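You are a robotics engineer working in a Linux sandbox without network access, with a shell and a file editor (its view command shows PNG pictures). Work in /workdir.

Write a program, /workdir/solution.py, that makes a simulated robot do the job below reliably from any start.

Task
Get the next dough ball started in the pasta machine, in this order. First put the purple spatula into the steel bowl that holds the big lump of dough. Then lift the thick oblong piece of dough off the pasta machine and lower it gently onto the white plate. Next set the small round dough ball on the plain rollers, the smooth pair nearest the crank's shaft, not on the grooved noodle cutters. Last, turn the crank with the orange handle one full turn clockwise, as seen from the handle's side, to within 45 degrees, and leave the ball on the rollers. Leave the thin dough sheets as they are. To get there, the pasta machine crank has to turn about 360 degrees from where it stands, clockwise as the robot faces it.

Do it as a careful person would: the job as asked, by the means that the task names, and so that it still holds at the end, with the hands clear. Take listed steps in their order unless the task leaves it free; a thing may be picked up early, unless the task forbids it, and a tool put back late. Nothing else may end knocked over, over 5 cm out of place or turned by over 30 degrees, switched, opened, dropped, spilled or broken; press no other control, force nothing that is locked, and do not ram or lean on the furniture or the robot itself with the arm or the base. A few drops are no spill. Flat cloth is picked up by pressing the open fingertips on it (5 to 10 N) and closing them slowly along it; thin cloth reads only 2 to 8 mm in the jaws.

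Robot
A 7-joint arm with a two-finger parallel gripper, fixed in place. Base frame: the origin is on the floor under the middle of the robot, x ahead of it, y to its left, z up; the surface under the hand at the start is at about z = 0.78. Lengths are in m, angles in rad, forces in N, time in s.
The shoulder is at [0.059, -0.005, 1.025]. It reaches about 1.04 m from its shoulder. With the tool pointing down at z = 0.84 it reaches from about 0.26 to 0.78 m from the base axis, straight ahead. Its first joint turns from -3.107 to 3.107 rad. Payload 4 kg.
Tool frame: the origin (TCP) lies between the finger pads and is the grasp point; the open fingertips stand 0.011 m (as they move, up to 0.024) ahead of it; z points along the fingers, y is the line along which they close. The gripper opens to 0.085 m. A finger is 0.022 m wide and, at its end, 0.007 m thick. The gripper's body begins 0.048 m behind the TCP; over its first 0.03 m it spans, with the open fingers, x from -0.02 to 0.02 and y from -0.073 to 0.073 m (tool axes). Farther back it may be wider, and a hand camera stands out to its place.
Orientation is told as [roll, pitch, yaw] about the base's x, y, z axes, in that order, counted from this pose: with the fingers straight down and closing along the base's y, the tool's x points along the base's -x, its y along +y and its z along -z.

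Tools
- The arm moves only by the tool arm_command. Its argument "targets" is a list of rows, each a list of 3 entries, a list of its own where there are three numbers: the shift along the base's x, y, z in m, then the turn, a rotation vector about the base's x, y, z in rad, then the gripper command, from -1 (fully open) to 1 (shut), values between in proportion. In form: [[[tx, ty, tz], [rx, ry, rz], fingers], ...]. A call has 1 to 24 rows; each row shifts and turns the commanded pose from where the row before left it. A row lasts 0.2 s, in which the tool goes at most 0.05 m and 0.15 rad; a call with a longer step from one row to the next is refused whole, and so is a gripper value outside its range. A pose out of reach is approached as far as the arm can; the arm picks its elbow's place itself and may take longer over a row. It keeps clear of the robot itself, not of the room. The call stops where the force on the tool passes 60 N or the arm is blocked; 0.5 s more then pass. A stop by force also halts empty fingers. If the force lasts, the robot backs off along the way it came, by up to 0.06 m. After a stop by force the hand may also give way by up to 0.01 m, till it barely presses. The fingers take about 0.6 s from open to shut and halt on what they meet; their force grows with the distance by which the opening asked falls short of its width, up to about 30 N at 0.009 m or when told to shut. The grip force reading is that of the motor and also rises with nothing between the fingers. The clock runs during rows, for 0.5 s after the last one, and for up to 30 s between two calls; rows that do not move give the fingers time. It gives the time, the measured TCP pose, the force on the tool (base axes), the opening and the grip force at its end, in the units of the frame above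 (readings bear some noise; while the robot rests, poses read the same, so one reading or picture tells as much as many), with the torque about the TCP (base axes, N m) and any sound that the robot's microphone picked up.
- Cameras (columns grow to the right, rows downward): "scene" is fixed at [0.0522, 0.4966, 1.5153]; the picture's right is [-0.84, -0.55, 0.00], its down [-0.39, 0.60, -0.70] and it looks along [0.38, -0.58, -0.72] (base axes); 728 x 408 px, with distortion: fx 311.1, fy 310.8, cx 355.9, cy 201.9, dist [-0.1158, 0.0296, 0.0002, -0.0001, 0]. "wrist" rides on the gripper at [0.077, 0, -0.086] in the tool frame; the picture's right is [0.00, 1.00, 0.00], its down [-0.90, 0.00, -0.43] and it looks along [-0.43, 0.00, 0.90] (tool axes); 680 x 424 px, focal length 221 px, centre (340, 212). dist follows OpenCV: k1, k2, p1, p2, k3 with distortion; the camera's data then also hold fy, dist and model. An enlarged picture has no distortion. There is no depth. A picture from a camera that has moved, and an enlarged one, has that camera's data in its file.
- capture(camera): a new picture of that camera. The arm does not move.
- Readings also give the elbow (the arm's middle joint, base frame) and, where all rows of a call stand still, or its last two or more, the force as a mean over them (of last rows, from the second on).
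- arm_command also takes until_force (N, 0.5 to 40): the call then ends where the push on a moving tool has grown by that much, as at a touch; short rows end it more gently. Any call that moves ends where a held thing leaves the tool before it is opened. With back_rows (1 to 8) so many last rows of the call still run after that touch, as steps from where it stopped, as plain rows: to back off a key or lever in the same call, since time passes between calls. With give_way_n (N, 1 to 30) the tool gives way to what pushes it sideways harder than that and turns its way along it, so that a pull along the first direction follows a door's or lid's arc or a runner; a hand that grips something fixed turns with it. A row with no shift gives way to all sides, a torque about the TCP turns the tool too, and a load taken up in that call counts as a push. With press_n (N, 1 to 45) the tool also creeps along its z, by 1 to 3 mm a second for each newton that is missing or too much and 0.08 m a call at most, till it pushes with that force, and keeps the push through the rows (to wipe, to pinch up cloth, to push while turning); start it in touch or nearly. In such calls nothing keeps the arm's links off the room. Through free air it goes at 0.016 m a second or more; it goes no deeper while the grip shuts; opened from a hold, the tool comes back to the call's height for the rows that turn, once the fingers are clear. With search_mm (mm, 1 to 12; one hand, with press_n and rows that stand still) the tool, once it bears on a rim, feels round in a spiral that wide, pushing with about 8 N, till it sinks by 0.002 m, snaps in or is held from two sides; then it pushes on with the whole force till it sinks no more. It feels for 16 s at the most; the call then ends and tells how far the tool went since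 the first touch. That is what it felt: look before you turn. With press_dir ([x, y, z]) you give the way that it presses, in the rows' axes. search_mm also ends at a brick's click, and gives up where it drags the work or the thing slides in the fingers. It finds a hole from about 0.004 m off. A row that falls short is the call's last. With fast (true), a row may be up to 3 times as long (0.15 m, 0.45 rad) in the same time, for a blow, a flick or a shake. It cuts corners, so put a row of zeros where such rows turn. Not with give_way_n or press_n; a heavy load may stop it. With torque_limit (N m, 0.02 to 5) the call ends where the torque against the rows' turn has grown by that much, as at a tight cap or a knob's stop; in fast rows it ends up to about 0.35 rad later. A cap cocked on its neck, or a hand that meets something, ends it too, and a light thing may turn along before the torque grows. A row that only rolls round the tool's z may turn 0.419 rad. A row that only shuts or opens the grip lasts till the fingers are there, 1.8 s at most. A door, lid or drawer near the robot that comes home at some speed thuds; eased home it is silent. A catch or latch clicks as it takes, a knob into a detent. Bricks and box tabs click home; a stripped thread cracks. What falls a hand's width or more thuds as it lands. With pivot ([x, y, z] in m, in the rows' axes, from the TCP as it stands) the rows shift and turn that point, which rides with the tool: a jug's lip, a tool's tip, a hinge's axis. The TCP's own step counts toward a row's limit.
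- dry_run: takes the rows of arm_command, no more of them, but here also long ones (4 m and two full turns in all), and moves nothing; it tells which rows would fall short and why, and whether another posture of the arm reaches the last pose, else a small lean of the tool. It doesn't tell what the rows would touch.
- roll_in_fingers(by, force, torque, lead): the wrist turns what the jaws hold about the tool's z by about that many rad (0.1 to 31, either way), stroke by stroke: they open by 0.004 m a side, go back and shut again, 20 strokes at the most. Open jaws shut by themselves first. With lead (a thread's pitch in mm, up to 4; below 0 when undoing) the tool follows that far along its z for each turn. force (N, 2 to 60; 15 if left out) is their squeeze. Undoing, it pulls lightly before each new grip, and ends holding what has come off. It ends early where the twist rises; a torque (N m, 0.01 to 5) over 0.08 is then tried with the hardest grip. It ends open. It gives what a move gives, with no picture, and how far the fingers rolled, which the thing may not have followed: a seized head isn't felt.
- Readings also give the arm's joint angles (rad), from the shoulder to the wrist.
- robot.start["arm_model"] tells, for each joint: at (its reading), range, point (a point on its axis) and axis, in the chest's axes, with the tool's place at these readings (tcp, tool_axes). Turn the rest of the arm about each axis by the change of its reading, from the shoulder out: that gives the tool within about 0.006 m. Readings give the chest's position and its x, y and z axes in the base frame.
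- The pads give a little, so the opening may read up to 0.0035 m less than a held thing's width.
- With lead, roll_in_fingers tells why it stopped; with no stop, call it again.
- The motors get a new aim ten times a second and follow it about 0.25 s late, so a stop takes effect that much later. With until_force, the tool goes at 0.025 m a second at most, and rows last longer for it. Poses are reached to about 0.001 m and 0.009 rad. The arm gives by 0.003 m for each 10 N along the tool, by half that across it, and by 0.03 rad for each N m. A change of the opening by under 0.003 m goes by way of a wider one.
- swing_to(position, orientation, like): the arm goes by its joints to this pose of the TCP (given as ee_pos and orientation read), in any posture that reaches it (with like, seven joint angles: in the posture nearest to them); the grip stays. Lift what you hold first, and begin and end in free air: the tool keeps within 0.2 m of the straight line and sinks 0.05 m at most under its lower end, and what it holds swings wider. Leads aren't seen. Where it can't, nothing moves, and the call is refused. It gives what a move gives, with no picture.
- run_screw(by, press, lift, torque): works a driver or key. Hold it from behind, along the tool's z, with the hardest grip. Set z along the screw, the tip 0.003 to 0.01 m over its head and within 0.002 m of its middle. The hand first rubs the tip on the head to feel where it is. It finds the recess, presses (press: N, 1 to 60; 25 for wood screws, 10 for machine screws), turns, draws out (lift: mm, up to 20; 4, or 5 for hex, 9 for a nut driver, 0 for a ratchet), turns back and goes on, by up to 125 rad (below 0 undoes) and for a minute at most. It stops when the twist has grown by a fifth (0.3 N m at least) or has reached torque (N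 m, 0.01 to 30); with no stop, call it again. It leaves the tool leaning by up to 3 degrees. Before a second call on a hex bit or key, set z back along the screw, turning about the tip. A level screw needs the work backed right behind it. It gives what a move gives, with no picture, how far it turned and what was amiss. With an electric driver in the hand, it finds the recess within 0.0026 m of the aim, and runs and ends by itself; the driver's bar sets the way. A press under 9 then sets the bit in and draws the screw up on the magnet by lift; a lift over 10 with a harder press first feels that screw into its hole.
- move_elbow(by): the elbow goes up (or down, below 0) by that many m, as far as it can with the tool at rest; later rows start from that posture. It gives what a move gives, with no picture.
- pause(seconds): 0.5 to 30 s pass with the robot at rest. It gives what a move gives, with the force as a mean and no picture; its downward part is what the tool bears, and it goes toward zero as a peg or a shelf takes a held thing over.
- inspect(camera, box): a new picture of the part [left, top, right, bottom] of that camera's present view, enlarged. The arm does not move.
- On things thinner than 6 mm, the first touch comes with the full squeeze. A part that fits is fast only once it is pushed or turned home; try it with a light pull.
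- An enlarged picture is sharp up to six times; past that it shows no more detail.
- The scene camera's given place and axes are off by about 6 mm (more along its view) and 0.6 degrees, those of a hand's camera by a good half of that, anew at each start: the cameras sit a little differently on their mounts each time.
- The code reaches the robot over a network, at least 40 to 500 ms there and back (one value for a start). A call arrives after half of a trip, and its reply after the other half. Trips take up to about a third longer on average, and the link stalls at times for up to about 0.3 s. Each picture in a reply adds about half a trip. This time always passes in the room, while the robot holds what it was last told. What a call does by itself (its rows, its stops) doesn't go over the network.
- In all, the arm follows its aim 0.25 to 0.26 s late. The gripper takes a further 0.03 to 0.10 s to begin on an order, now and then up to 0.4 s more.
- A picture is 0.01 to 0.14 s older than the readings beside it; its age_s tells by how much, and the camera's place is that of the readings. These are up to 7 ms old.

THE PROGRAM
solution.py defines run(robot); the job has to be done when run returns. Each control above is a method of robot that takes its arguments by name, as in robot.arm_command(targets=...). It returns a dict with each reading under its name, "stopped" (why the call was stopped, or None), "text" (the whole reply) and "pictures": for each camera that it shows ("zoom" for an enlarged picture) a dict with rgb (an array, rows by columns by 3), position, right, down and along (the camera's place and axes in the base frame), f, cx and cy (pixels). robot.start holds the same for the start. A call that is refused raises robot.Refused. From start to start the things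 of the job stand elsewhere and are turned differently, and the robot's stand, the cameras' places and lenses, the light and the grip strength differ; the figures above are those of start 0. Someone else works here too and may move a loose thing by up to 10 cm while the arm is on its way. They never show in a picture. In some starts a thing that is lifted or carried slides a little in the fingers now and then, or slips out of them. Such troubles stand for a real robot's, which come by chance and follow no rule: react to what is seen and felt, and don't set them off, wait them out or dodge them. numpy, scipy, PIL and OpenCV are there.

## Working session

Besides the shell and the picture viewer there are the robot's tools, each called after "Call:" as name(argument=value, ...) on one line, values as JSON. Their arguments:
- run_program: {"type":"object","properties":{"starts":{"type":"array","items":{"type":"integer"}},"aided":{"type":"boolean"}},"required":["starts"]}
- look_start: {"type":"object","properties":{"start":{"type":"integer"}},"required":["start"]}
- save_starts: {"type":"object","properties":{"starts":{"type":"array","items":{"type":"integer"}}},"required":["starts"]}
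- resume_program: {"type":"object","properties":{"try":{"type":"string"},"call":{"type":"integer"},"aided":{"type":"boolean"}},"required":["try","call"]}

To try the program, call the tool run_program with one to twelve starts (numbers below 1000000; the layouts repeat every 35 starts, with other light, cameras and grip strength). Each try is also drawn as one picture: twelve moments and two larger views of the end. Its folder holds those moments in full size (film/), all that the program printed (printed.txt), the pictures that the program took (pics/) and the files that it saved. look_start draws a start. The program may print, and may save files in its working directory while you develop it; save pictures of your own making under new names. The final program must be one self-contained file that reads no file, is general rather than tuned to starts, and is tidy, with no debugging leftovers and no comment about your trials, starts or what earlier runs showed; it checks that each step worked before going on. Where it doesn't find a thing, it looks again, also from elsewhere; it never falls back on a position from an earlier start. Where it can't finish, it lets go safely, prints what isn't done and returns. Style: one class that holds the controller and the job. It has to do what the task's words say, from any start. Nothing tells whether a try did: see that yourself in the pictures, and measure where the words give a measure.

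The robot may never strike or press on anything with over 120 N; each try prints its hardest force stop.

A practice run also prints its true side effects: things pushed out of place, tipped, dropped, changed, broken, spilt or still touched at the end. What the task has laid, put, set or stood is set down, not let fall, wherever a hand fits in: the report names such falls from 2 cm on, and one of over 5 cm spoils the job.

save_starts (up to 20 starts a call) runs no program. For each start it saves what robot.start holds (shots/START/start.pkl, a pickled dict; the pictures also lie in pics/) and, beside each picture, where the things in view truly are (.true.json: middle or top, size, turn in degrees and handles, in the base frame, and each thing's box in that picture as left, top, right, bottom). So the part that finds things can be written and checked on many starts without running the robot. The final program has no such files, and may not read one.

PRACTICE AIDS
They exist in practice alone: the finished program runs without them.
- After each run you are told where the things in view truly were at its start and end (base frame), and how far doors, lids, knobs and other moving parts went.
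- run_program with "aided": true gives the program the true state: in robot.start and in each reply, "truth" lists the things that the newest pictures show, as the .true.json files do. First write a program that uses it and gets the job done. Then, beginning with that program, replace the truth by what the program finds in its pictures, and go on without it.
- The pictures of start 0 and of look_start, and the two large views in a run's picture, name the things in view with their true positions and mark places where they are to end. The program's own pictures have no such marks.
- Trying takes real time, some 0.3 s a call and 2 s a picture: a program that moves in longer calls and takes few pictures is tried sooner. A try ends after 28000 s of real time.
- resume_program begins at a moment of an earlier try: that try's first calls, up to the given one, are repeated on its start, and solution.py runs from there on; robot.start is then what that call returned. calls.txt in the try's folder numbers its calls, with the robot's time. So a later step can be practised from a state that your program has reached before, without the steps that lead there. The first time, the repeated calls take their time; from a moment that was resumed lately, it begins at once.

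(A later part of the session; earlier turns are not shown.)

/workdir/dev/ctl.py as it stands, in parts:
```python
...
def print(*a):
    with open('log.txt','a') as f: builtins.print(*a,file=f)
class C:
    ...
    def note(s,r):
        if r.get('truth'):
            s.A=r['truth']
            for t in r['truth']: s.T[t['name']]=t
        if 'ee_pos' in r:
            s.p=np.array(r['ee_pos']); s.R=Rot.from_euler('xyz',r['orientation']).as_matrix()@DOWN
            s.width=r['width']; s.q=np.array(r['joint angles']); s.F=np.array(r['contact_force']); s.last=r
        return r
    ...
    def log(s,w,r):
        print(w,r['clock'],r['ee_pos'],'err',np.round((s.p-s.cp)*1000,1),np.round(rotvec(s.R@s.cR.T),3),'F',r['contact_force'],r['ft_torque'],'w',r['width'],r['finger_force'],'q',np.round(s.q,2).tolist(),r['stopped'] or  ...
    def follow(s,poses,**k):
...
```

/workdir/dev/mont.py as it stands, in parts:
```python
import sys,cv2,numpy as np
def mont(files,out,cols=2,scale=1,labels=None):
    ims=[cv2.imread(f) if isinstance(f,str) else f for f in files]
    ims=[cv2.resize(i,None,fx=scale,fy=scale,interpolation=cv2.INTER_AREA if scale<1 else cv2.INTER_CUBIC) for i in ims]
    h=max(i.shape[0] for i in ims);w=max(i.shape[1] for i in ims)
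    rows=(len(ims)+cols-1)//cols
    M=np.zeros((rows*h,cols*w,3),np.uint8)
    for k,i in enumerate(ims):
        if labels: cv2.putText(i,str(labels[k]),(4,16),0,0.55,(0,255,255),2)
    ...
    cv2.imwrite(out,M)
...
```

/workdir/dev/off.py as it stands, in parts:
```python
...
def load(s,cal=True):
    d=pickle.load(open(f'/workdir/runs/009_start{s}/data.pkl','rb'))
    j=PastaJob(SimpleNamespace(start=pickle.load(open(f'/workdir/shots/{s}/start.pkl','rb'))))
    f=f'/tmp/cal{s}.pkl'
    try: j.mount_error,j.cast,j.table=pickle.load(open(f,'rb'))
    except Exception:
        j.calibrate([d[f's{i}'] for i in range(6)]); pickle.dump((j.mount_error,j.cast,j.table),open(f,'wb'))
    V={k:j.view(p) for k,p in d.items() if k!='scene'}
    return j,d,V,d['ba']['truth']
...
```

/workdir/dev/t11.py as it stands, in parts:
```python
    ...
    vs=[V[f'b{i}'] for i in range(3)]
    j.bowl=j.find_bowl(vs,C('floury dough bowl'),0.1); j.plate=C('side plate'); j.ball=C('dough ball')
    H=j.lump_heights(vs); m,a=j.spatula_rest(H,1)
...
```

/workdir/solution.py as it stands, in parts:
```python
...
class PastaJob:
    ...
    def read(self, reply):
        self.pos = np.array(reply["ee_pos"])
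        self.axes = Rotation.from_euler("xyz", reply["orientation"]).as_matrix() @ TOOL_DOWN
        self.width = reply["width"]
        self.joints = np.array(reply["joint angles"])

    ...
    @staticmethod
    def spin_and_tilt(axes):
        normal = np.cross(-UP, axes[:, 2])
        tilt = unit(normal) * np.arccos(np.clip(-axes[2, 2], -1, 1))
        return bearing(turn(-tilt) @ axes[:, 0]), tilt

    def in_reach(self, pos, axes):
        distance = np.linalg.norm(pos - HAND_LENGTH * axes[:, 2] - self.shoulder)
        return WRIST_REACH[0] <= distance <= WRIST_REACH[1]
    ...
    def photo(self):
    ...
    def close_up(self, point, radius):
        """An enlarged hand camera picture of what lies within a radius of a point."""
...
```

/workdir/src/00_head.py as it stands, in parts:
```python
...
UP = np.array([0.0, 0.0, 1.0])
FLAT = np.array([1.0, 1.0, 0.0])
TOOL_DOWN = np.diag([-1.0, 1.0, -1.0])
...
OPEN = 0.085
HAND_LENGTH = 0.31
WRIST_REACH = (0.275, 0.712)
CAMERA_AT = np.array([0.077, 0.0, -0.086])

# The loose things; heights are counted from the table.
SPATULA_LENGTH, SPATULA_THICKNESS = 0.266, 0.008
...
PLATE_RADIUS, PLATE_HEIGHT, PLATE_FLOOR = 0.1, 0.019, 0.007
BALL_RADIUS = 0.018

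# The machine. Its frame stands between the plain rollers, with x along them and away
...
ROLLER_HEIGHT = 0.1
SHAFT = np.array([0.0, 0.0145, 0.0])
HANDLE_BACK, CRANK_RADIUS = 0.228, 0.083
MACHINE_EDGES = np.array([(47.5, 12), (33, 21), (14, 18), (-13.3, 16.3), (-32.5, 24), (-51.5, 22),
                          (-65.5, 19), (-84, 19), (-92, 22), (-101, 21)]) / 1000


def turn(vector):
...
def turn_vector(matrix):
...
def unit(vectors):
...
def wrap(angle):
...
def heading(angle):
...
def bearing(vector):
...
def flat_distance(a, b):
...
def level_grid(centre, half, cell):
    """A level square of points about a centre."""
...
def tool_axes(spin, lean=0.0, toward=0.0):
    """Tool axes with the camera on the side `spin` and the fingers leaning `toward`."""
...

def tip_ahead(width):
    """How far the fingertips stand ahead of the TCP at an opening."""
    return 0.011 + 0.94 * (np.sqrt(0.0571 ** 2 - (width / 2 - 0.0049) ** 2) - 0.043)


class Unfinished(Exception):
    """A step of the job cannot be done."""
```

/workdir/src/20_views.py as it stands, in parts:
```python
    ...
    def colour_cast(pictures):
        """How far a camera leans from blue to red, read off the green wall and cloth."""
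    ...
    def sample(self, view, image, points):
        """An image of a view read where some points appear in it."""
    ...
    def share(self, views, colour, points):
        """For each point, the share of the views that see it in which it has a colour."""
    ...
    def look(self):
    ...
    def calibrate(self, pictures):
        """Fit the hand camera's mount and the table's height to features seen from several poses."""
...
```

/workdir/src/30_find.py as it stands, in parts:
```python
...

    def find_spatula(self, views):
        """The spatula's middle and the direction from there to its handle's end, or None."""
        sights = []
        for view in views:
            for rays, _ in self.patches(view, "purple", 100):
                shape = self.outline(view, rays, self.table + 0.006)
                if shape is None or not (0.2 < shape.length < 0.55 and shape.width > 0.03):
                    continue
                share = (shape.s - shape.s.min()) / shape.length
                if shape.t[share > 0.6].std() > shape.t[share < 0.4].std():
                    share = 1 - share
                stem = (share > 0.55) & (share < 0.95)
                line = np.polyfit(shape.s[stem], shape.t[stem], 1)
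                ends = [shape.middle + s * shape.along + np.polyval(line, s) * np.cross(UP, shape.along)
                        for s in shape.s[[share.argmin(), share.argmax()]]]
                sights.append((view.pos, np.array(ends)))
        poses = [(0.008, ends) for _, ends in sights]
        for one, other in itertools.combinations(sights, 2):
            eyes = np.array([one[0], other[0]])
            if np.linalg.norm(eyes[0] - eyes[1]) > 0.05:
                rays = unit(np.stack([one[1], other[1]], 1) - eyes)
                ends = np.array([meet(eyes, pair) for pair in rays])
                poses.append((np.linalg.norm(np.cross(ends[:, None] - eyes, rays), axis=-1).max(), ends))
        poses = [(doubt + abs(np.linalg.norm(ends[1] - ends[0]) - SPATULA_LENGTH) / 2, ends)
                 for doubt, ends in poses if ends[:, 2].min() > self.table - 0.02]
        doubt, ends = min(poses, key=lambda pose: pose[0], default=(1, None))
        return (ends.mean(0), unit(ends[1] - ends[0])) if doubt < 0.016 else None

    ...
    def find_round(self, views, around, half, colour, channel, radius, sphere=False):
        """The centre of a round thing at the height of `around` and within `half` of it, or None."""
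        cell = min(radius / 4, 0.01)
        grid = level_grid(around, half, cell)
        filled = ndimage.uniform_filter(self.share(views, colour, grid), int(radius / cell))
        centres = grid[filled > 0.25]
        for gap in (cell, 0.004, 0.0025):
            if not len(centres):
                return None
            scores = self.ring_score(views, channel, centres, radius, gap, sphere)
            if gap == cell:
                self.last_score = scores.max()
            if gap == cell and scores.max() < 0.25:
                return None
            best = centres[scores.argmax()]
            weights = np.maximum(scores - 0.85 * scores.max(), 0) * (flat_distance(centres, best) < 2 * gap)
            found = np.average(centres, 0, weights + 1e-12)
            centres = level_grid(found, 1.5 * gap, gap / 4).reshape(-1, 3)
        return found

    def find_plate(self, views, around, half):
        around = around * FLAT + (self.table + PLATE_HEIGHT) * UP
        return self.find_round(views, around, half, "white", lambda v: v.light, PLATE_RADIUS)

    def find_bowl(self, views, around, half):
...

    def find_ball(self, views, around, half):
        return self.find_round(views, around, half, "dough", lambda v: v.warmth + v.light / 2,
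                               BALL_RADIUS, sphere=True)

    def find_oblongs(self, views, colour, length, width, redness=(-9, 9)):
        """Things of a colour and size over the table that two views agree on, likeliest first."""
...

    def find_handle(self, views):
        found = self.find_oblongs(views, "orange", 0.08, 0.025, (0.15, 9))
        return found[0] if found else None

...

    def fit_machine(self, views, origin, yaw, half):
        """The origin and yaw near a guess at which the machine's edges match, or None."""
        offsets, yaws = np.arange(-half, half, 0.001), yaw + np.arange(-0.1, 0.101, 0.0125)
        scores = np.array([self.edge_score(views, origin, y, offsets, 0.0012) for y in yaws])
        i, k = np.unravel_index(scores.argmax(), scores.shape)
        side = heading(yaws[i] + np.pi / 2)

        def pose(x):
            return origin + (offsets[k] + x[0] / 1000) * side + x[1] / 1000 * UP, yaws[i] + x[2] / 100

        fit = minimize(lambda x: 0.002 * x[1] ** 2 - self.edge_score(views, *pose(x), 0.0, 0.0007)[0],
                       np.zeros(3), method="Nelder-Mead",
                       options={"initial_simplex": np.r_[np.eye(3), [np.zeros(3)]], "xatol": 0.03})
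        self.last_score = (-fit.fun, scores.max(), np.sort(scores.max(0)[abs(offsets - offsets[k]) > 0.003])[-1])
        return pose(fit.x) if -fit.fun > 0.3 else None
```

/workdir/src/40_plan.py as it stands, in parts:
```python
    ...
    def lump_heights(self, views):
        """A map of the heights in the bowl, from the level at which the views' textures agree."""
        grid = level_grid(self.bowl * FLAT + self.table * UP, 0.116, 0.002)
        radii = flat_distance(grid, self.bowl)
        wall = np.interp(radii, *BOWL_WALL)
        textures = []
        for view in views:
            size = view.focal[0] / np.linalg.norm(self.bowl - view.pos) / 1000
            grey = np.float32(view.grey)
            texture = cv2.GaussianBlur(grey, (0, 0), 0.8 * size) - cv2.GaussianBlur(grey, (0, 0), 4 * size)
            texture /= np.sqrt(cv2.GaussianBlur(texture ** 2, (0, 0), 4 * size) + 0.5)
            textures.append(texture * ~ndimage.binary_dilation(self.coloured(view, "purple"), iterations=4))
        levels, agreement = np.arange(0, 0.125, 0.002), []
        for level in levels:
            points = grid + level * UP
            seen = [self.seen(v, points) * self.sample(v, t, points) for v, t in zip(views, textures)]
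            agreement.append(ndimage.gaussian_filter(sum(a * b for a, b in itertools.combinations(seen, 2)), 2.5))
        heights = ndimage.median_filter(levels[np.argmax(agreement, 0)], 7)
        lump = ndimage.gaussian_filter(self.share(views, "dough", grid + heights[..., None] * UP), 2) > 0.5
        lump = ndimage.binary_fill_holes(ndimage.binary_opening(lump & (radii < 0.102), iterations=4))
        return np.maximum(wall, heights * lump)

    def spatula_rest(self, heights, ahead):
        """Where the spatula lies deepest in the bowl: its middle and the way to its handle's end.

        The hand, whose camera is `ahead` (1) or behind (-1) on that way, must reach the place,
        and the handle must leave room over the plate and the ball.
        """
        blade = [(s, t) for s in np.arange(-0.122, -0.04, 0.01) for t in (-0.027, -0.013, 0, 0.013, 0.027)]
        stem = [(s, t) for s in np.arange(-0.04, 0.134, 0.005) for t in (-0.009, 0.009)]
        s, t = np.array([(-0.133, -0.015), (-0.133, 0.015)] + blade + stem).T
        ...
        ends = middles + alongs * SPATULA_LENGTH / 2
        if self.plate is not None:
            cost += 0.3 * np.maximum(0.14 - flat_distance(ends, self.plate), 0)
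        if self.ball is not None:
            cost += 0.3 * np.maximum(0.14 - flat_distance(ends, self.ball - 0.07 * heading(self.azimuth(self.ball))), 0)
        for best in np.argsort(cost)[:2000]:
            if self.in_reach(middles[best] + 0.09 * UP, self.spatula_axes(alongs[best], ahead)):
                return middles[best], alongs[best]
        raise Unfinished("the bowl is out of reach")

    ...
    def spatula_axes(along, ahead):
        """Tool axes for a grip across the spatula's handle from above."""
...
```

View /workdir/dev/a.png

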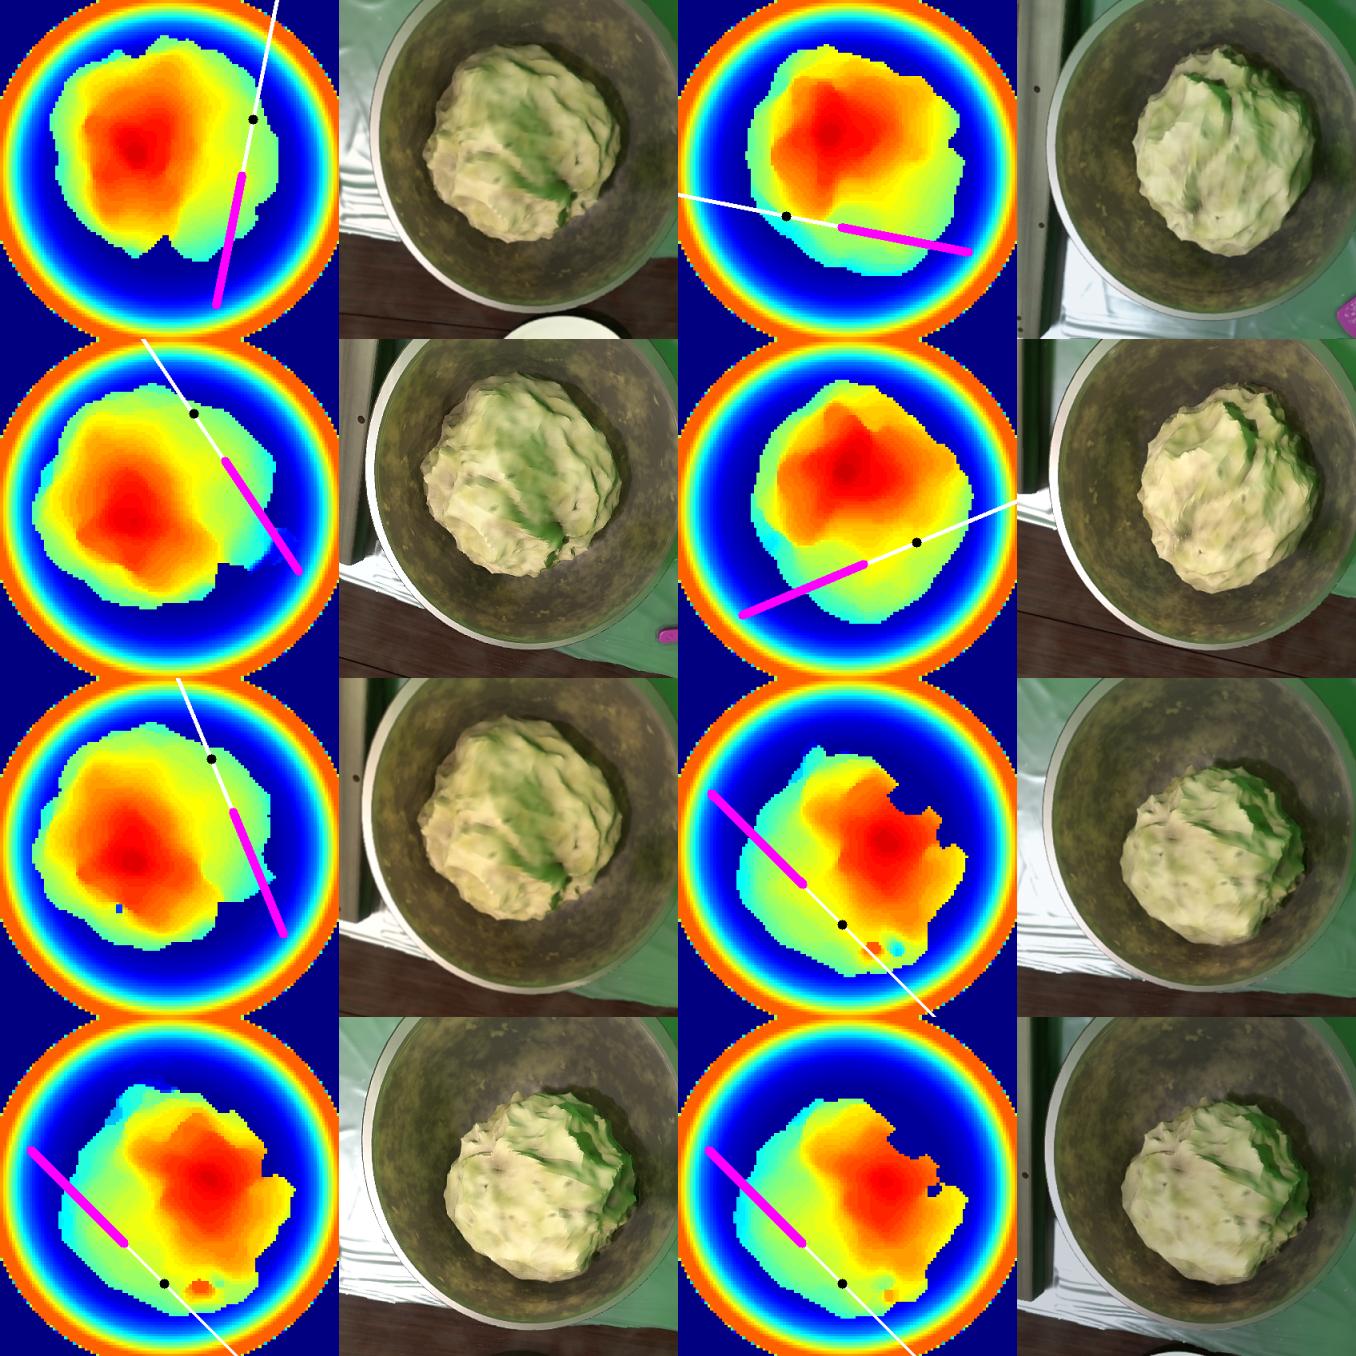

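```bash
cd /workdir && cat > src/10_motion.py <<'E'
class PastaJob:
    """The arm's controller, the perception and the four steps of the job."""

    def __init__(self, robot):
        self.robot = robot
        self.arm = robot.start["arm_model"]
        self.chest = np.array(robot.start["chest position"])
        self.shoulder = self.chest + self.arm["point"][1]
        self.read(robot.start)
        self.aim, self.aim_axes, self.opening = self.pos, self.axes, OPEN
        self.mount_error = np.zeros(6)
        self.cast = self.colour_cast([robot.start["pictures"]["wrist"]])
        self.camera_axes = self.axes.T @ self.view(robot.start["pictures"]["wrist"]).axes
        self.table = TABLE_ABOUT
        self.facing = self.azimuth(self.pos)
        self.spatula = self.bowl = self.plate = self.ball = self.piece = None
        self.origin = self.frame = self.handle = None
        self.turned = 0.0
        self.taken_from = None

    # ---- Moving ----

    def read(self, reply):
        self.pos = np.array(reply["ee_pos"])
        self.axes = Rotation.from_euler("xyz", reply["orientation"]).as_matrix() @ TOOL_DOWN
        self.width = reply["width"]

    def azimuth(self, point):
        return bearing(point - self.shoulder)

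    def tool_pose(self, joints):
        pos, axes = np.array(self.arm["tcp"]), np.array(self.arm["tool_axes"]).T
        for i in reversed(range(7)):
            step = turn(unit(np.array(self.arm["axis"][i])) * (joints[i] - self.arm["at"][i]))
            pos = step @ (pos - self.arm["point"][i]) + self.arm["point"][i]
            axes = step @ axes
        return pos + self.chest, axes

    def posture(self, pos, axes):
        """Joint angles, with the elbow up, that bring the tool to a pose."""
        azimuth = self.azimuth(pos)
        low, high = np.array(self.arm["range"]).T
        guess = [-azimuth, 0.5, 0, 1.3, 0, 1.3, wrap(spin_and_tilt(axes)[0] - azimuth)]

        def miss(joints):
            p, r = self.tool_pose(joints)
            return np.r_[10 * (p - pos), 3 * turn_vector(r @ axes.T), 0.03 * joints[2]]

        guess = np.clip(guess, low + 0.06, high - 0.06)
        return least_squares(miss, guess, bounds=(low + 0.05, high - 0.05)).x

    def in_reach(self, pos, axes):
        wrist = pos - HAND_LENGTH * axes[:, 2]
        return (WRIST_REACH[0] <= np.linalg.norm(wrist - self.shoulder) <= WRIST_REACH[1]
                and abs(wrap(spin_and_tilt(axes)[0] - self.azimuth(wrist))) < SPIN_RANGE)

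    def upright(self, point, spin, offset=(0, 0, 0)):
        """The most nearly vertical pose in reach that has a point at an offset in the tool's frame."""
        for lean in sorted(np.arange(-0.6, 0.9, 0.03), key=abs):
            axes = tool_axes(spin, lean, self.azimuth(point))
            if self.in_reach(point - axes @ offset, axes):
                return point - axes @ offset, axes
        raise Mishap("a place that the job needs is out of reach")

    def swing(self, pos, axes):
        """Go to a pose in free air by the joints, so that the elbow ends up."""
        angles = Rotation.from_matrix(axes @ TOOL_DOWN).as_euler("xyz")
        try:
            self.read(self.robot.swing_to(position=pos.tolist(), orientation=angles.tolist(),
                                          like=self.posture(pos, axes).tolist()))
            self.aim, self.aim_axes = self.pos, self.axes
        except self.robot.Refused:
            self.move(pos, axes)

    def follow(self, poses, until_force=None):
        """Run through poses, one a row; True if a touch that was asked for ended it early."""
        fingers = float(np.clip(1 - 2 * self.opening / OPEN, -1, 1))
        options = {"until_force": until_force} if until_force else {}
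        for first in range(0, len(poses), 24):
            rows = []
            for pos, axes in poses[first:first + 24]:
                rows.append([(pos - self.aim).tolist(),
                             turn_vector(axes @ self.aim_axes.T).tolist(), fingers])
                self.aim, self.aim_axes = pos, axes
            reply = self.robot.arm_command(targets=rows, **options)
            self.read(reply)
            stopped = reply["stopped"]
            if stopped or np.linalg.norm(self.pos - self.aim) > 0.02:
                self.aim, self.aim_axes = self.pos, self.axes
                if until_force and "as was asked" in (stopped or ""):
                    return True
                if "left the tool" in (stopped or ""):
                    self.taken_from = None
                raise Mishap(stopped or "the arm fell short of its aim")
        return False

    def move(self, pos, axes=None, step=0.04, until_force=None):
        """Go straight to a pose, spinning the way round that the last joint allows."""
        axes = self.aim_axes if axes is None else axes
        (spin0, tilt0), (spin1, tilt1) = spin_and_tilt(self.aim_axes), spin_and_tilt(axes)
        here, there = self.azimuth(self.aim), self.azimuth(pos)
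        spin = wrap(spin1 - spin0)
        if abs(spin) > 0.3:
            spin = wrap(there - here) + wrap(spin1 - there) - wrap(spin0 - here)
        count = int(1 + max(np.linalg.norm(pos - self.aim) / step,
                            (abs(spin) + np.linalg.norm(tilt1 - tilt0)) / (0.07 + 1.5 * step)))
        poses = [(self.aim + u * (pos - self.aim),
                  turn(tilt0 + u * (tilt1 - tilt0)) @ tool_axes(spin0 + u * spin))
                 for u in np.arange(1, count + 1) / count]
        return self.follow(poses, until_force)

    def shift(self, offset, step=0.02, until_force=None):
        return self.move(self.aim + offset, step=step, until_force=until_force)

    def rise(self, step=0.03):
        """Back out along the fingers to the height at which the hand clears everything."""
        lack = self.table + TRAVEL_HEIGHT - self.aim[2]
        if lack > 0.005:
            self.shift(self.aim_axes[:, 2] * lack / self.aim_axes[2, 2], step)

    def travel(self, pos, axes, step=0.04):
        """Go up, across and down along the fingers to a pose, and end exactly there."""
        self.rise(min(step, 0.03))
        lack = max(self.table + TRAVEL_HEIGHT - pos[2], 0)
        self.move(pos + axes[:, 2] * lack / axes[2, 2], axes, step)
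        if lack:
            self.move(pos, axes, min(step, 0.025))
            self.settle(pos, axes)

    def settle(self, pos, axes):
        """Take out what the measured pose still lacks of a pose just gone to."""
        for _ in range(2):
            if 0.0008 < np.linalg.norm(pos - self.pos) < 0.01:
                self.move(self.aim + pos - self.pos, axes @ self.axes.T @ self.aim_axes)

    def grip(self, opening):
        self.opening = opening
        self.follow([(self.aim, self.aim_axes)] * 2)

    def take(self, opening):
        """Close on a thing, and keep in mind where it could be put back."""
        self.grip(opening)
        self.taken_from = self.aim, self.aim_axes

    def set_down(self, depth, force, opening):
        """Lower what is held until it is borne, open the fingers and draw the hand back."""
        if not self.shift(-depth * UP, 0.003, until_force=force):
            raise Mishap("nothing was felt under the thing in the hand")
        self.release(opening)

    def release(self, opening):
        self.taken_from = None
        self.grip(opening)
        self.shift(-0.03 * self.aim_axes[:, 2], 0.008)
        self.rise()

    def recover(self):
        """Empty the hand, putting a held thing back where it came from, and get clear."""
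        try:
            if self.taken_from is not None:
                pos, axes = self.taken_from
                self.travel(pos - 0.04 * axes[:, 2], axes, 0.03)
                self.shift(0.04 * axes[:, 2], 0.003, until_force=2)
        except Mishap:
            pass
        self.release(min(max(self.width + 0.02, self.opening), OPEN))
        self.grip(OPEN)

E
python - <<'E'
p='/workdir/src/00_head.py'; s=open(p).read()
s=s.replace('''CAMERA_AT = np.array([0.077, 0.0, -0.086])
''','''SPIN_RANGE = 2.85
CAMERA_AT = np.array([0.077, 0.0, -0.086])
HAND_SPHERES = np.array([  # x, y, z in the tool's frame, and radius
    (0, 0.03, -0.005, 0.015), (0, -0.03, -0.005, 0.015),
    (0, 0.05, -0.055, 0.022), (0, -0.05, -0.055, 0.022),
    (0.08, 0.025, -0.1, 0.025), (0.08, -0.025, -0.1, 0.025),
    (-0.045, 0, -0.11, 0.025), (0.055, 0, -0.16, 0.03),
    (0, 0, -0.09, 0.042), (0, 0, -0.14, 0.046), (0, 0, -0.2, 0.048), (0, 0, -0.26, 0.05)])

TABLE_ABOUT = 0.78
TRAVEL_HEIGHT = 0.18
TRIES = 5
''').replace('''def tip_ahead''','''def spin_and_tilt(axes):
    """The side of the camera, and the turn that takes the fingers away from straight down."""
    tilt = unit(np.cross(-UP, axes[:, 2])) * np.arccos(np.clip(-axes[2, 2], -1, 1))
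    return bearing(turn(-tilt) @ axes[:, 0]), tilt


def tip_ahead''').replace('''class Unfinished(Exception):
    """A step of the job cannot be done."""''','''class Mishap(Exception):
    """Something did not go as planned, so the step at hand has to begin anew."""''')
s=s.replace('''HANDLE_BACK, CRANK_RADIUS = 0.228, 0.083
''','''HANDLE_BACK, CRANK_RADIUS = 0.228, 0.083
GUIDE_EDGE, GUIDE_SLOPE = (-0.0133, 0.0163), -0.4
BALL_SEAT = np.array([0.0, 0.0, 0.029])
''')
open(p,'w').write(s)
p='/workdir/src/40_plan.py'; s=open(p).read()
s=s.replace('Unfinished','Mishap').replace('''        lump = ndimage.binary_fill_holes(ndimage.binary_opening(lump & (radii < 0.102), iterations=4))
        return np.maximum(wall, heights * lump)''','''        lump = ndimage.binary_opening(lump & (radii < 0.102), iterations=4)
        hull = cv2.convexHull(np.argwhere(lump)[:, ::-1].astype(np.int32)) if lump.any() else None
        if hull is None:
            raise Mishap("no lump of dough is seen in the bowl")
        return np.maximum(wall, heights * cv2.fillConvexPoly(np.zeros(lump.shape, np.uint8), hull, 1))''')
s+='''    def obstacles(self):
        """Points on the things that stand high enough to be in the hand's way."""
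        circle = heading(np.linspace(0, 2 * np.pi, 48))
        points = [np.zeros((1, 3))]
        if self.bowl is not None:
            points += [self.bowl + 0.126 * circle, self.bowl + 0.118 * circle - 0.04 * UP,
                       self.bowl + 0.05 * circle + 0.015 * UP]
        if self.spatula is not None and self.spatula[0][2] > self.table + 0.04:
            points.append(self.spatula[0] + np.linspace(-0.5, 0.5, 20)[:, None] * SPATULA_LENGTH * self.spatula[1])
        if self.origin is not None:
            body = np.meshgrid(np.linspace(-0.09, 0.09, 10), np.linspace(-0.1, 0.05, 8), (-0.06, -0.02, 0.02))
            crank = np.linspace(SHAFT + (-0.1, 0, 0), self.handle + (0.045, 0, 0), 8)
            grip = self.handle + np.linspace((-0.04, 0.01, 0.01), (0.04, 0.01, 0.01), 5)
            points.append(self.on_machine(np.r_[np.stack(body, -1).reshape(-1, 3), crank, grip]))
        return np.concatenate(points)

    def roomiest(self, poses, back):
        """The first of some poses that leaves the hand room, coming from `back` along the fingers."""
        obstacles, best, most = self.obstacles(), None, -np.inf
        for pos, axes in poses:
            if self.in_reach(pos, axes) and self.in_reach(pos - back * axes[:, 2], axes):
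                centres = pos + (HAND_SPHERES[:, :3] - np.array([0, 0.03, 0.06])[:, None, None] * UP) @ axes.T
                room = (np.linalg.norm(centres[..., None, :] - obstacles, axis=-1).min(-1) - HAND_SPHERES[:, 3]).min()
                if room > most:
                    best, most = (pos, axes), room
                if room > 0.02:
                    break
        if best is None:
            raise Mishap("a place that the job needs is out of reach")
        return best

    def on_machine(self, local):
        return self.origin + np.asarray(local) @ self.frame.T

'''
open(p,'w').write(s)
E
cat > src/50_look.py <<'E'
    # ---- Looking ----

    def tour(self, facing):
        """Hand camera pictures of the table from five poses about a direction."""
        pictures = []
        self.rise()
        for side, out, height, spin, lean in ((0, 0.42, 0.35, 0, 0.25), (-0.3, 0.45, 0.35, 1.3, 0.1),
                                              (0.15, 0.5, 0.32, 0, 0.6), (0.5, 0.47, 0.35, -1.3, 0.1),
                                              (0.25, 0.33, 0.34, -0.2, -0.05)):
            way = facing + side
            pos = self.shoulder * FLAT + out * heading(way) + (self.table + height) * UP
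            go = self.move if pictures or self.origin is not None else self.swing
            go(pos, tool_axes(way + spin, lean, way))
            pictures.append(self.photo())
        return pictures

    def look_at(self, point, radius, distance, sides=(-0.05, 0.05), spin=None):
        """Close-ups of a place from above, from poses side by side."""
        views = []
        spin = self.azimuth(point) if spin is None else spin
        for side in sorted(sides, key=lambda s: flat_distance(point - s * heading(spin - np.pi / 2), self.aim)):
            self.travel(*self.upright(point, spin, (0.055, side, distance)))
            views.append(self.close_up(point, radius))
        return views

    def table_middle(self):
        return self.shoulder * FLAT + 0.45 * heading(self.facing) + self.table * UP

    def search(self, name, find):
        """Look for a thing all over the table, turning further each time."""
        for side in (0, 0.4, -0.4):
            found = find([self.view(picture) for picture in self.tour(self.facing + side)])
            if found is not None:
                return found
        raise Mishap(f"the {name} is nowhere to be seen")

    def survey(self):
        """Calibrate the hand camera and get a first idea of where everything is."""
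        start = self.robot.start["pictures"]
        grid = level_grid(self.shoulder * FLAT + self.table * UP, 0.9, 0.01)
        views = [self.view(start["wrist"]), self.view(start["scene"], on_hand=False)]
        purple = ndimage.gaussian_filter(self.share(views, "purple", grid), 3)
        if purple.max() > 0.1:
            self.facing = self.azimuth(grid[np.unravel_index(purple.argmax(), purple.shape)]) + 0.1
        pictures = [start["wrist"]] + self.tour(self.facing)
        self.calibrate(pictures)
        views = [self.view(picture) for picture in pictures]
        self.spatula = self.find_spatula(views)
        self.plate = self.find_plate(views, self.table_middle(), 0.6)
        self.bowl = self.find_bowl(views, self.table_middle(), 0.6)
        self.ball = self.find_ball(views, self.table_middle() + BALL_RESTING * UP, 0.6)
        self.locate_machine(self.find_handle(views) or self.search("crank's handle", self.find_handle))

    def locate_machine(self, handle):
        """Fit the machine's frame to its edges, starting from the crank's handle."""
        views = self.look_at(handle.middle, 0.07, 0.16, spin=self.facing)
        handle = self.find_handle(views) or handle
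        yaw = bearing(handle.along * np.sign(handle.along @ heading(self.facing)))
        guess = (handle.middle + HANDLE_BACK * heading(yaw)) * FLAT + (self.table + ROLLER_HEIGHT) * UP
        guess -= 0.04 * heading(yaw + np.pi / 2)
        for radius, distance, half in ((0.17, 0.17, 0.12), (0.09, 0.13, 0.02)):
            views = self.look_at(guess, radius, distance, (-0.06, 0), yaw)
            fit = self.fit_machine(views, guess, yaw, half)
            if fit is None:
                raise Mishap("the pasta machine is not recognised")
            guess, yaw = fit
        self.frame = turn(yaw * UP)
        self.origin = guess + self.frame[:, 0] * (HANDLE_BACK - (guess - handle.middle) @ self.frame[:, 0])
        self.handle = (handle.middle - self.origin) @ self.frame
        if abs(np.linalg.norm((self.handle - SHAFT)[1:]) - CRANK_RADIUS) > 0.012:
            self.origin = None
            raise Mishap("the crank's handle does not fit the pasta machine")

    def locate_spatula(self):
        for _ in range(2):
            if self.spatula is None:
                self.spatula = self.search("spatula", self.find_spatula)
            middle, along = self.spatula
            spin = bearing(along * np.sign(along @ heading(self.azimuth(middle))))
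            self.spatula = self.find_spatula(self.look_at(middle, 0.25, 0.26, spin=spin))
            if self.spatula is not None:
                return self.spatula
        raise Mishap("the spatula is not made out")

    def locate_bowl(self, spin=None):
        """Find the bowl from close by and map the lump in it."""
        for _ in range(3):
            if self.bowl is None:
                self.bowl = self.search("bowl", lambda views: self.find_bowl(views, self.table_middle(), 0.6))
            expected = self.bowl
            views = self.look_at(expected - 0.02 * UP, 0.14, 0.17, (-0.06, 0, 0.06), spin)
            first, last = (self.find_bowl([view], expected, 0.13) for view in (views[0], views[-1]))
            self.bowl = last
            if first is not None and last is not None and max(flat_distance(last, first) * 5,
                                                              flat_distance(last, expected)) < 0.03:
                return self.lump_heights(views)
        raise Mishap("the bowl is not made out")

    def locate_plate(self):
        for _ in range(2):
            if self.plate is None:
                self.plate = self.search("plate", lambda views: self.find_plate(views, self.table_middle(), 0.6))
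            views = self.look_at(self.plate, 0.22, 0.22, (0,))
            self.plate = self.find_plate(views, self.plate, 0.13)
            if self.plate is not None:
                return views
        raise Mishap("the plate is not made out")

    def find_ball_anywhere(self, views):
        for height in (self.table + BALL_RESTING, self.on_machine(BALL_SEAT)[2]):
            found = self.find_ball(views, self.table_middle() * FLAT + height * UP, 0.6)
            if found is not None:
                return found
        return None

    def locate_ball(self):
        for _ in range(2):
            if self.ball is None:
                self.ball = self.search("ball", self.find_ball_anywhere)
            views = self.look_at(self.ball, 0.14, 0.22, (-0.04, 0.04))
            self.ball = self.find_ball(views, self.ball, 0.12)
            if self.ball is not None:
                return self.ball
        raise Mishap("the ball is not made out")

    def piece_on_guide(self, views):
        """How far along the rollers the piece's middle is, if it leans on the guide sheet."""
        along = np.arange(-0.09, 0.09, 0.001)
        lines = [[(x, y, 0.0087 - 0.84 * y) for x in along] for y in (-0.026, -0.016, -0.006)]
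        labels, count = ndimage.label(self.share(views, "dough", self.on_machine(lines)).mean(0) > 0.75)
        runs = [along[labels == label] for label in range(1, count + 1)]
        run = max(runs, key=len, default=[])
        return run.mean() if 55 < len(run) < 100 else None

    def find_piece(self, views):
        found = self.find_oblongs(views, "dough", 0.076, 0.04)
        return found[0] if found else None

    def read_crank(self):
        """Look at the crank's handle and bring the count of its turn up to date."""
        for distance in (0.2, 0.26):
            views = self.look_at(self.on_machine(SHAFT + (-HANDLE_BACK, 0.02, 0)), 0.15, distance,
                                 (-0.06, 0.02), bearing(self.frame[:, 0]))
            handle = self.find_handle(views)
            if handle is not None:
                _, y, z = (handle.middle - self.origin) @ self.frame - SHAFT
                _, y0, z0 = self.handle - SHAFT
                self.turned += wrap(np.arctan2(z, y) - np.arctan2(z0, y0) - self.turned)
                return
        raise Mishap("the crank's handle is not made out")

    def holds_dough(self):
        points = self.pos + np.array([(0.012, y, z) for y in (-0.002, 0.002) for z in (0.02, 0.024)]) @ self.axes.T
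        view = self.close_up(self.pos + 0.02 * self.axes[:, 2], 0.04)
        return self.sample(view, view.warmth, points).mean() > 0.2

E
cat > src/60_job.py <<'E'
    # ---- The spatula ----

    def move_spatula(self):
        heights = self.locate_bowl()
        middle, along = self.locate_spatula()
        lying = middle[2] < self.table + 0.015
        if lying:
            middle, along = middle * FLAT + (self.table + SPATULA_THICKNESS / 2) * UP, unit(along * FLAT)
        depth = tip_ahead(0.017) - 0.003
        grips = [(middle + out * along - depth * axes[:, 2], axes) for out in (0.005, 0.025)
                 for axes in (self.spatula_axes(along, 1), self.spatula_axes(along, -1))]
        pos, axes = self.roomiest(grips, 0.1)
        ahead, held = np.sign(axes[:, 0] @ along), (middle - pos) @ axes
        rest, slope = self.spatula_rest(heights, ahead)

        self.opening = 0.045
        self.travel(pos - 0.04 * axes[:, 2], axes)
        stem = middle + np.linspace(-0.02, 0.1, 13)[:, None] * along * ahead
        if self.share([self.look()], "purple", stem).mean() < 0.8:
            raise Mishap("the spatula has been moved")
        if self.shift(0.04 * axes[:, 2], 0.005, until_force=4):
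            self.shift(-0.004 * axes[:, 2])
        self.take(0.0)
        if not 0.01 < self.width < 0.026:
            raise Mishap("the fingers did not get the spatula's handle")
        self.shift(0.015 * UP, 0.005)
        self.spatula = middle, along
        self.rise(0.02)

        for _ in range(3):
            axes = self.spatula_axes(slope, ahead)
            self.travel(rest - axes @ held + 0.07 * UP, axes, 0.03)
            bowl = self.find_bowl([self.look()], self.bowl, 0.13)
            if bowl is not None and flat_distance(bowl, self.bowl) < 0.008:
                break
            self.bowl = self.bowl if bowl is None else bowl
            rest, slope = self.spatula_rest(self.locate_bowl(), ahead)
        else:
            raise Mishap("the bowl is not made out")
        if self.width < 0.01:
            raise Mishap("the spatula has left the fingers")
        self.spatula = rest, slope
        self.set_down(0.11, 2.5, 0.032)

    def spatula_in_bowl(self):
        views = self.look_at(self.bowl, 0.24, 0.2)
        bowl = self.find_bowl(views, self.bowl, 0.13)
        self.bowl = self.bowl if bowl is None else bowl
        spatula = self.find_spatula(views)
        self.spatula = self.spatula if spatula is None else spatula
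        if spatula is None or bowl is None:
            return False
        middle, along = spatula
        blade = middle - 0.09 * along
        return flat_distance(middle, bowl) < 0.1 and flat_distance(blade, bowl) < 0.11 and blade[2] < bowl[2] + 0.01

    # ---- The oblong piece ----

    def pinch_piece_on_guide(self, along):
        """Pinch the piece that leans on the guide sheet, with the hand tilted to match."""
        axes = turn(-0.384 * self.frame[:, 0]) @ tool_axes(bearing(self.frame[:, 0]))
        tips = self.on_machine((along, -0.02, GUIDE_EDGE[1] + GUIDE_SLOPE * (-0.02 - GUIDE_EDGE[0]) + 0.0055))
        self.opening = 0.044
        self.travel(tips - (tip_ahead(self.opening) + 0.04) * axes[:, 2], axes)
        self.shift(0.04 * axes[:, 2], 0.008)
        self.grip(0.036)
        self.shift(0.008 * axes[:, 2], 0.001, until_force=3)
        self.take(0.01)
        self.shift(self.frame @ (0.003, -0.005, 0.012), 0.003)
        self.shift(0.04 * UP, 0.01)

    def pinch_loose_piece(self):
        """Pinch the piece across its width wherever it has come to lie."""
        piece = None
        if self.piece is not None:
            piece = self.find_piece(self.look_at(self.piece, 0.2, 0.2))
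        piece = piece or self.search("oblong piece", self.find_piece)
        piece = self.find_piece(self.look_at(piece.middle, 0.1, 0.16)) or piece
        self.piece = piece.middle
        tips = piece.middle - min(0.012, piece.middle[2] - self.table - 0.002) * UP
        options = [tool_axes(bearing(way * piece.along), lean, self.azimuth(tips))
                   for lean in (0, 0.15, -0.15, 0.3, 0.45) for way in (1, -1)]
        pos, axes = self.roomiest([(tips - tip_ahead(0.01) * axes[:, 2], axes) for axes in options], 0.1)
        self.opening = 0.06
        self.travel(pos - 0.04 * axes[:, 2], axes)
        if self.shift(0.045 * axes[:, 2], 0.004, until_force=3):
            self.shift(-0.005 * axes[:, 2])
        self.take(0.012)
        self.shift(0.04 * UP, 0.008)

    def move_piece(self):
        views = self.look_at(self.origin, 0.1, 0.13, (-0.06, 0), bearing(self.frame[:, 0]))
        along = self.piece_on_guide(views)
        if along is None:
            self.pinch_loose_piece()
        else:
            self.pinch_piece_on_guide(along)
        if not self.holds_dough():
            raise Mishap("the oblong piece is not in the fingers")
        if along is not None:
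            self.travel(*self.upright(self.on_machine((along, 0.24, 0.085)), bearing(self.frame[:, 0])), 0.03)

        for height in (0.09, 0.04):
            for _ in range(3):
                if self.plate is None:
                    self.locate_plate()
                way = self.azimuth(self.plate)
                tips = self.plate * FLAT + (self.table + PLATE_FLOOR) * UP
                options = [tool_axes(way + spin, lean, way) for lean in (0, -0.1, 0.1, -0.2, 0.2, -0.3)
                           for spin in (0, 0.6, -0.6, 1.2, -1.2)]
                pos, axes = self.roomiest([(tips - tip_ahead(0.01) * axes[:, 2], axes) for axes in options], 0)
                if flat_distance(pos, self.aim) < 0.03:
                    self.move(pos + height * UP, axes, 0.02)
                else:
                    self.travel(pos + height * UP, axes, 0.03)
                expected, self.plate = self.plate, self.find_plate([self.look()], self.plate, 0.13)
                if self.plate is not None and flat_distance(self.plate, expected) < 0.015:
                    break
            else:
                raise Mishap("the plate is not made out")
        if not self.holds_dough():
            raise Mishap("the oblong piece has left the fingers")
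        self.set_down(0.06, 2, 0.05)

    def piece_on_plate(self):
        views = self.locate_plate()
        grid = level_grid(self.plate - 0.005 * UP, 0.1, 0.002)
        radii = flat_distance(grid, self.plate)[self.share(views, "dough", grid) > 0.5]
        return (radii < 0.08).sum() * 0.002 ** 2 > 0.001 and np.median(radii) < 0.06

    # ---- The ball ----

    def ball_grip(self, ball):
        way = self.azimuth(ball)
        options = [tool_axes(way + side + spin, lean, way + side) for lean in np.arange(0, 0.8, 0.05)
                   for side in (0, 0.25, -0.25, 0.5, -0.5, 0.75, -0.75, 1, -1) for spin in (0,)]
        if ball[2] > self.table + 0.08:
            options = [tool_axes(bearing(side * self.frame[:, 1])) for side in (1, -1)]
        return self.roomiest([(ball - BALL_DEPTH * axes[:, 2], axes) for axes in options], 0.12)

    def move_ball(self):
        pos, axes = self.ball_grip(self.locate_ball())
        self.opening = 0.06
        self.travel(pos - 0.06 * axes[:, 2], axes)
        ball = self.find_ball([self.close_up(self.ball, 0.05)], self.ball, 0.02)
        if ball is None or flat_distance(ball, self.ball) > 0.01:
            raise Mishap("the ball has been moved")
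        self.shift((ball - self.ball) / 2 + 0.03 * axes[:, 2], 0.01)
        if self.shift(0.03 * axes[:, 2], 0.004, until_force=3):
            self.shift(-0.003 * axes[:, 2])
        self.take(0.028)
        self.shift(-0.03 * axes[:, 2], 0.008)
        self.rise(0.02)
        if not self.holds_dough():
            raise Mishap("the ball is not in the fingers")

        seat = self.on_machine(BALL_SEAT)
        pos, axes = self.upright(seat + 0.05 * UP, bearing(self.frame[:, 1]), (0, 0, BALL_DEPTH))
        self.travel(pos, axes, 0.03)
        self.move(pos - 0.025 * UP, axes, 0.01)
        self.settle(pos - 0.025 * UP, axes)
        if not self.holds_dough():
            raise Mishap("the ball has left the fingers")
        self.ball = seat
        self.set_down(0.035, 1.5, 0.05)

    def ball_on_rollers(self):
        seat = self.on_machine(BALL_SEAT)
        views = self.look_at(seat, 0.09, 0.13, (-0.04, 0.02), bearing(self.frame[:, 0]))
        ball = self.find_ball(views, seat, 0.08)
        if ball is None:
            return False
        self.ball = ball
        along, across, _ = abs((ball - seat) @ self.frame)
        return along < 0.055 and across < 0.008

    # ---- The crank ----

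    def crank_pose(self, turned, tilt):
        """The hand on the handle at a turn of the crank, tilted about the handle."""
        shaft, side = self.frame[:, 0], self.frame[:, 1]
        grip = SHAFT + turn((turned, 0, 0)) @ (self.handle - SHAFT) - (0.008, 0, 0)
        return self.on_machine(grip), turn(tilt * shaft) @ turn(-0.2 * side) @ tool_axes(bearing(shaft))

    def turn_crank(self):
        """Turn the crank in strokes; the hand turns with the handle and takes a new grip for each."""
        self.read_crank()
        strokes = int(np.ceil(abs(2 * np.pi - self.turned) / 0.8))
        ends = np.linspace(self.turned, 2 * np.pi, strokes + 1)
        tilt = None
        self.opening = 0.05
        for begin, end in zip(ends, ends[1:]):
            aside = (self.crank_pose(end, 0)[0] - self.origin) @ self.frame[:, 1]
            first = min(np.arcsin((aside + 0.09) / HAND_LENGTH), (end - begin) / 2) - (end - begin)
            if tilt is None:
                pos, axes = self.crank_pose(begin, first)
                self.travel(pos - 0.05 * axes[:, 2], axes)
                if self.shift(0.05 * axes[:, 2], 0.005, until_force=8):
                    raise Mishap("the fingers met something at the crank's handle")
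            else:
                self.follow([self.crank_pose(begin, t) for t in np.linspace(tilt, first, 8)[1:]])
            self.grip(0.0)
            if not 0.015 < self.width < 0.03:
                raise Mishap("the fingers did not get the crank's handle")
            self.follow([self.crank_pose(begin + t, first + t) for t in np.linspace(0, end - begin, 11)[1:]])
            self.turned, tilt = end, first + end - begin
            self.grip(0.045)
        self.release(0.05)

    def crank_turned(self):
        self.read_crank()
        return abs(self.turned - 2 * np.pi) < 0.25

    # ---- The job ----

    def attempt(self, act, worked):
        """Do a step until a look shows that it has worked. False if it never does."""
        for _ in range(TRIES):
            for part in (act, worked):
                try:
                    if part():
                        return True
                except Mishap as mishap:
                    print(f"Starting over: {mishap}.")
                    self.recover()
        return False

    def work(self):
        steps = [("find the pasta machine", self.survey, lambda: self.origin is not None),
                 ("put the spatula into the bowl", self.move_spatula, self.spatula_in_bowl),
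                 ("lay the oblong piece on the plate", self.move_piece, self.piece_on_plate),
                 ("set the ball on the plain rollers", self.move_ball, self.ball_on_rollers),
                 ("turn the crank", self.turn_crank, self.crank_turned),
                 ("leave the ball on the rollers", self.keep_ball, self.ball_on_rollers)]
        try:
            while steps and self.attempt(*steps[0][1:]):
                steps.pop(0)
            self.travel(*self.upright(self.table_middle() + 0.3 * UP, self.facing))
        except (Mishap, self.robot.Refused) as trouble:
            print(f"Stopping: {trouble}.")
        print("Not done: " + "; ".join(step[0] for step in steps) + "." if steps else "The job is done.")

    def keep_ball(self):
        if self.ball_on_rollers():
            return True
        return self.move_ball()


def run(robot):
    PastaJob(robot).work()
E
python - <<'E'
p='/workdir/src/00_head.py'; s=open(p).read()
s=s.replace("BALL_RADIUS = 0.018\n","BALL_RADIUS, BALL_RESTING = 0.018, 0.016\nBALL_DEPTH = 0.012  # how far ahead of the TCP the ball's centre is held\n")
open(p,'w').write(s)
E
cat > dev/debug.py <<'E'


# ---- development logging ----
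import pickle as _pickle, time as _time
_plain_run = run
def run(robot):
    log=open('log.txt','w',buffering=1); T={}; st={'n':0,'t':0,'depth':0}
    np.set_printoptions(suppress=True,precision=4,linewidth=200)
    def P(*a): print('%3d %5.1f '%(st['n'],st['t'])+'  '*st['depth']+' '.join(map(str,a)),file=log)
    def truth(r):
        for t in r.get('truth') or []:
            k='centre' if 'centre' in t else 'top'; o=T.get(t['name'])
            if o is None or np.linalg.norm(np.array(o[k])-t[k])>0.003 or abs(o.get('now',0)-t.get('now',0))>3:
                P('   TRUE',t['name'],t[k],t.get('yaw',''),t.get('tilt',''),t.get('now','')); T[t['name']]=t
    class R:
        def __getattr__(s,n):
            f=getattr(robot,n)
            if n in('start','Refused'): return f
            def g(**k):
                r=f(**k); st['n']+=1; st['t']=r.get('clock',st['t'])
                if 'ee_pos' in r and (r.get('stopped') or k.get('until_force') or np.linalg.norm(r['contact_force'])>4 or r.get('sound') or 'heard' in r['text']):
                    P('   CALL',n,k.get('until_force',''),np.round(r['ee_pos'],4),'F',r['contact_force'],'w',r['width'],(r.get('stopped') or '')[-70:],r.get('sound',''))
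                st['last']=r; truth(r)
                return r
            return g
    def short(v):
        if isinstance(v,np.ndarray): return str(v) if v.size<5 else f'<{v.shape}>'
        if isinstance(v,(tuple,list)): return '('+' '.join(short(x) for x in v[:3])+')'
        if isinstance(v,SimpleNamespace): return f'{v.middle} {v.along} {v.misfit:.3f}' if hasattr(v,'misfit') else 'view'
        return '%.4f'%v if isinstance(v,float) else str(v)
    def hook(name,enter):
        f=getattr(PastaJob,name)
        def g(self,*a,**k):
            if enter: P('>',name); st['depth']+=1
            try: r=f(self,*a,**k)
            except Exception as e:
                if enter: st['depth']-=1
                P('!',name,repr(e)[:200]); raise
            if enter: st['depth']-=1
            x=''
            if name in('find_plate','find_bowl','find_ball','fit_machine'): x=np.round(getattr(self,'last_score',0),2)
            if name=='calibrate': x=(self.mount_error*1000,round(self.table,4),round(self.cast,2))
            if name in('take','release'): x=(self.pos,self.width,st['last'].get('finger_force'),st['last'].get('joint angles'))
            if name=='read_crank': x=np.degrees(self.turned).round(1)
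            if name=='locate_machine': x=(self.origin,np.degrees(bearing(self.frame[:,0])).round(2),self.handle)
            if name=='roomiest': x=np.round([spin_and_tilt(r[1])[0],np.linalg.norm(spin_and_tilt(r[1])[1])],2)
            if r is not None or not enter or len(str(x)): P('=',name,short(r),str(x).replace('array','').replace('np.float64',''))
            return r
        setattr(PastaJob,name,g)
    for n in dir(PastaJob):
        if n.startswith(('locate_','move_','pinch_')) or n in('survey','search','recover','turn_crank','read_crank','spatula_in_bowl','piece_on_plate','ball_on_rollers','crank_turned'): hook(n,True)
        elif n in('find_spatula','find_plate','find_bowl','find_ball','find_handle','find_piece','fit_machine','calibrate','take','release','holds_dough','piece_on_guide','spatula_rest','roomiest'): hook(n,False)
    truth(robot.start)
    _plain_run(R())
E
cat > dev/build.sh <<'E'
#!/bin/bash
cd /workdir
if [ "$1" = clean ]; then cat src/*.py > solution.py; else cat src/*.py dev/debug.py > solution.py; fi
python -c "import ast;ast.parse(open('solution.py').read())" && python -m pyflakes solution.py 2>/dev/null; wc -l solution.py
E
chmod +x dev/build.sh; dev/build.sh; cat > dev/t12.py <<'E'
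from off import *
import json
for s in range(20):
    j=PastaJob(SimpleNamespace(start=pickle.load(open(f'/workdir/shots/{s}/start.pkl','rb'))))
    def stop(f): raise Mishap(f)
    j.tour=stop; f0=j.facing
    try: j.survey()
    except Mishap: pass
    T={t['name']:t for f in glob.glob(f'/workdir/shots/{s}/pics/*.true.json') for t in json.load(open(f))['things']}
    print(s,round(f0,2),round(j.facing,2),round(j.azimuth(np.array(T['purple spatula']['centre']))+0.1,2),end=' | ')
E
python dev/t12.py
```

```text
1132 solution.py
0 -0.27 -0.29 -0.15 | 1 -1.02 -1.06 -1.13 | 2 -0.75 -0.35 -0.35 | 3 -0.44 -0.21 -0.35 | 4 -1.14 -0.02 -0.15 | 5 0.16 -0.21 -0.1 | 6 -0.47 -0.44 -0.32 | 7 -0.94 -0.24 -0.06 | 8 -0.93 -0.28 -0.22 | 9 -0.35 -0.12 -0.17 | 10 0.14 -0.4 -0.28 | 11 -0.24 -0.2 -0.29 | 12 0.47 -0.18 -0.29 | 13 0.05 -0.49 -0.58 | 14 0.36 -0.39 -0.27 | 15 0.64 -0.21 -0.21 | 16 -0.06 -0.64 -0.53 | 17 -0.04 -0.36 -0.24 | 18 -0.56 -0.41 -0.29 | 19 -1.06 -0.28 -0.31 | 
```

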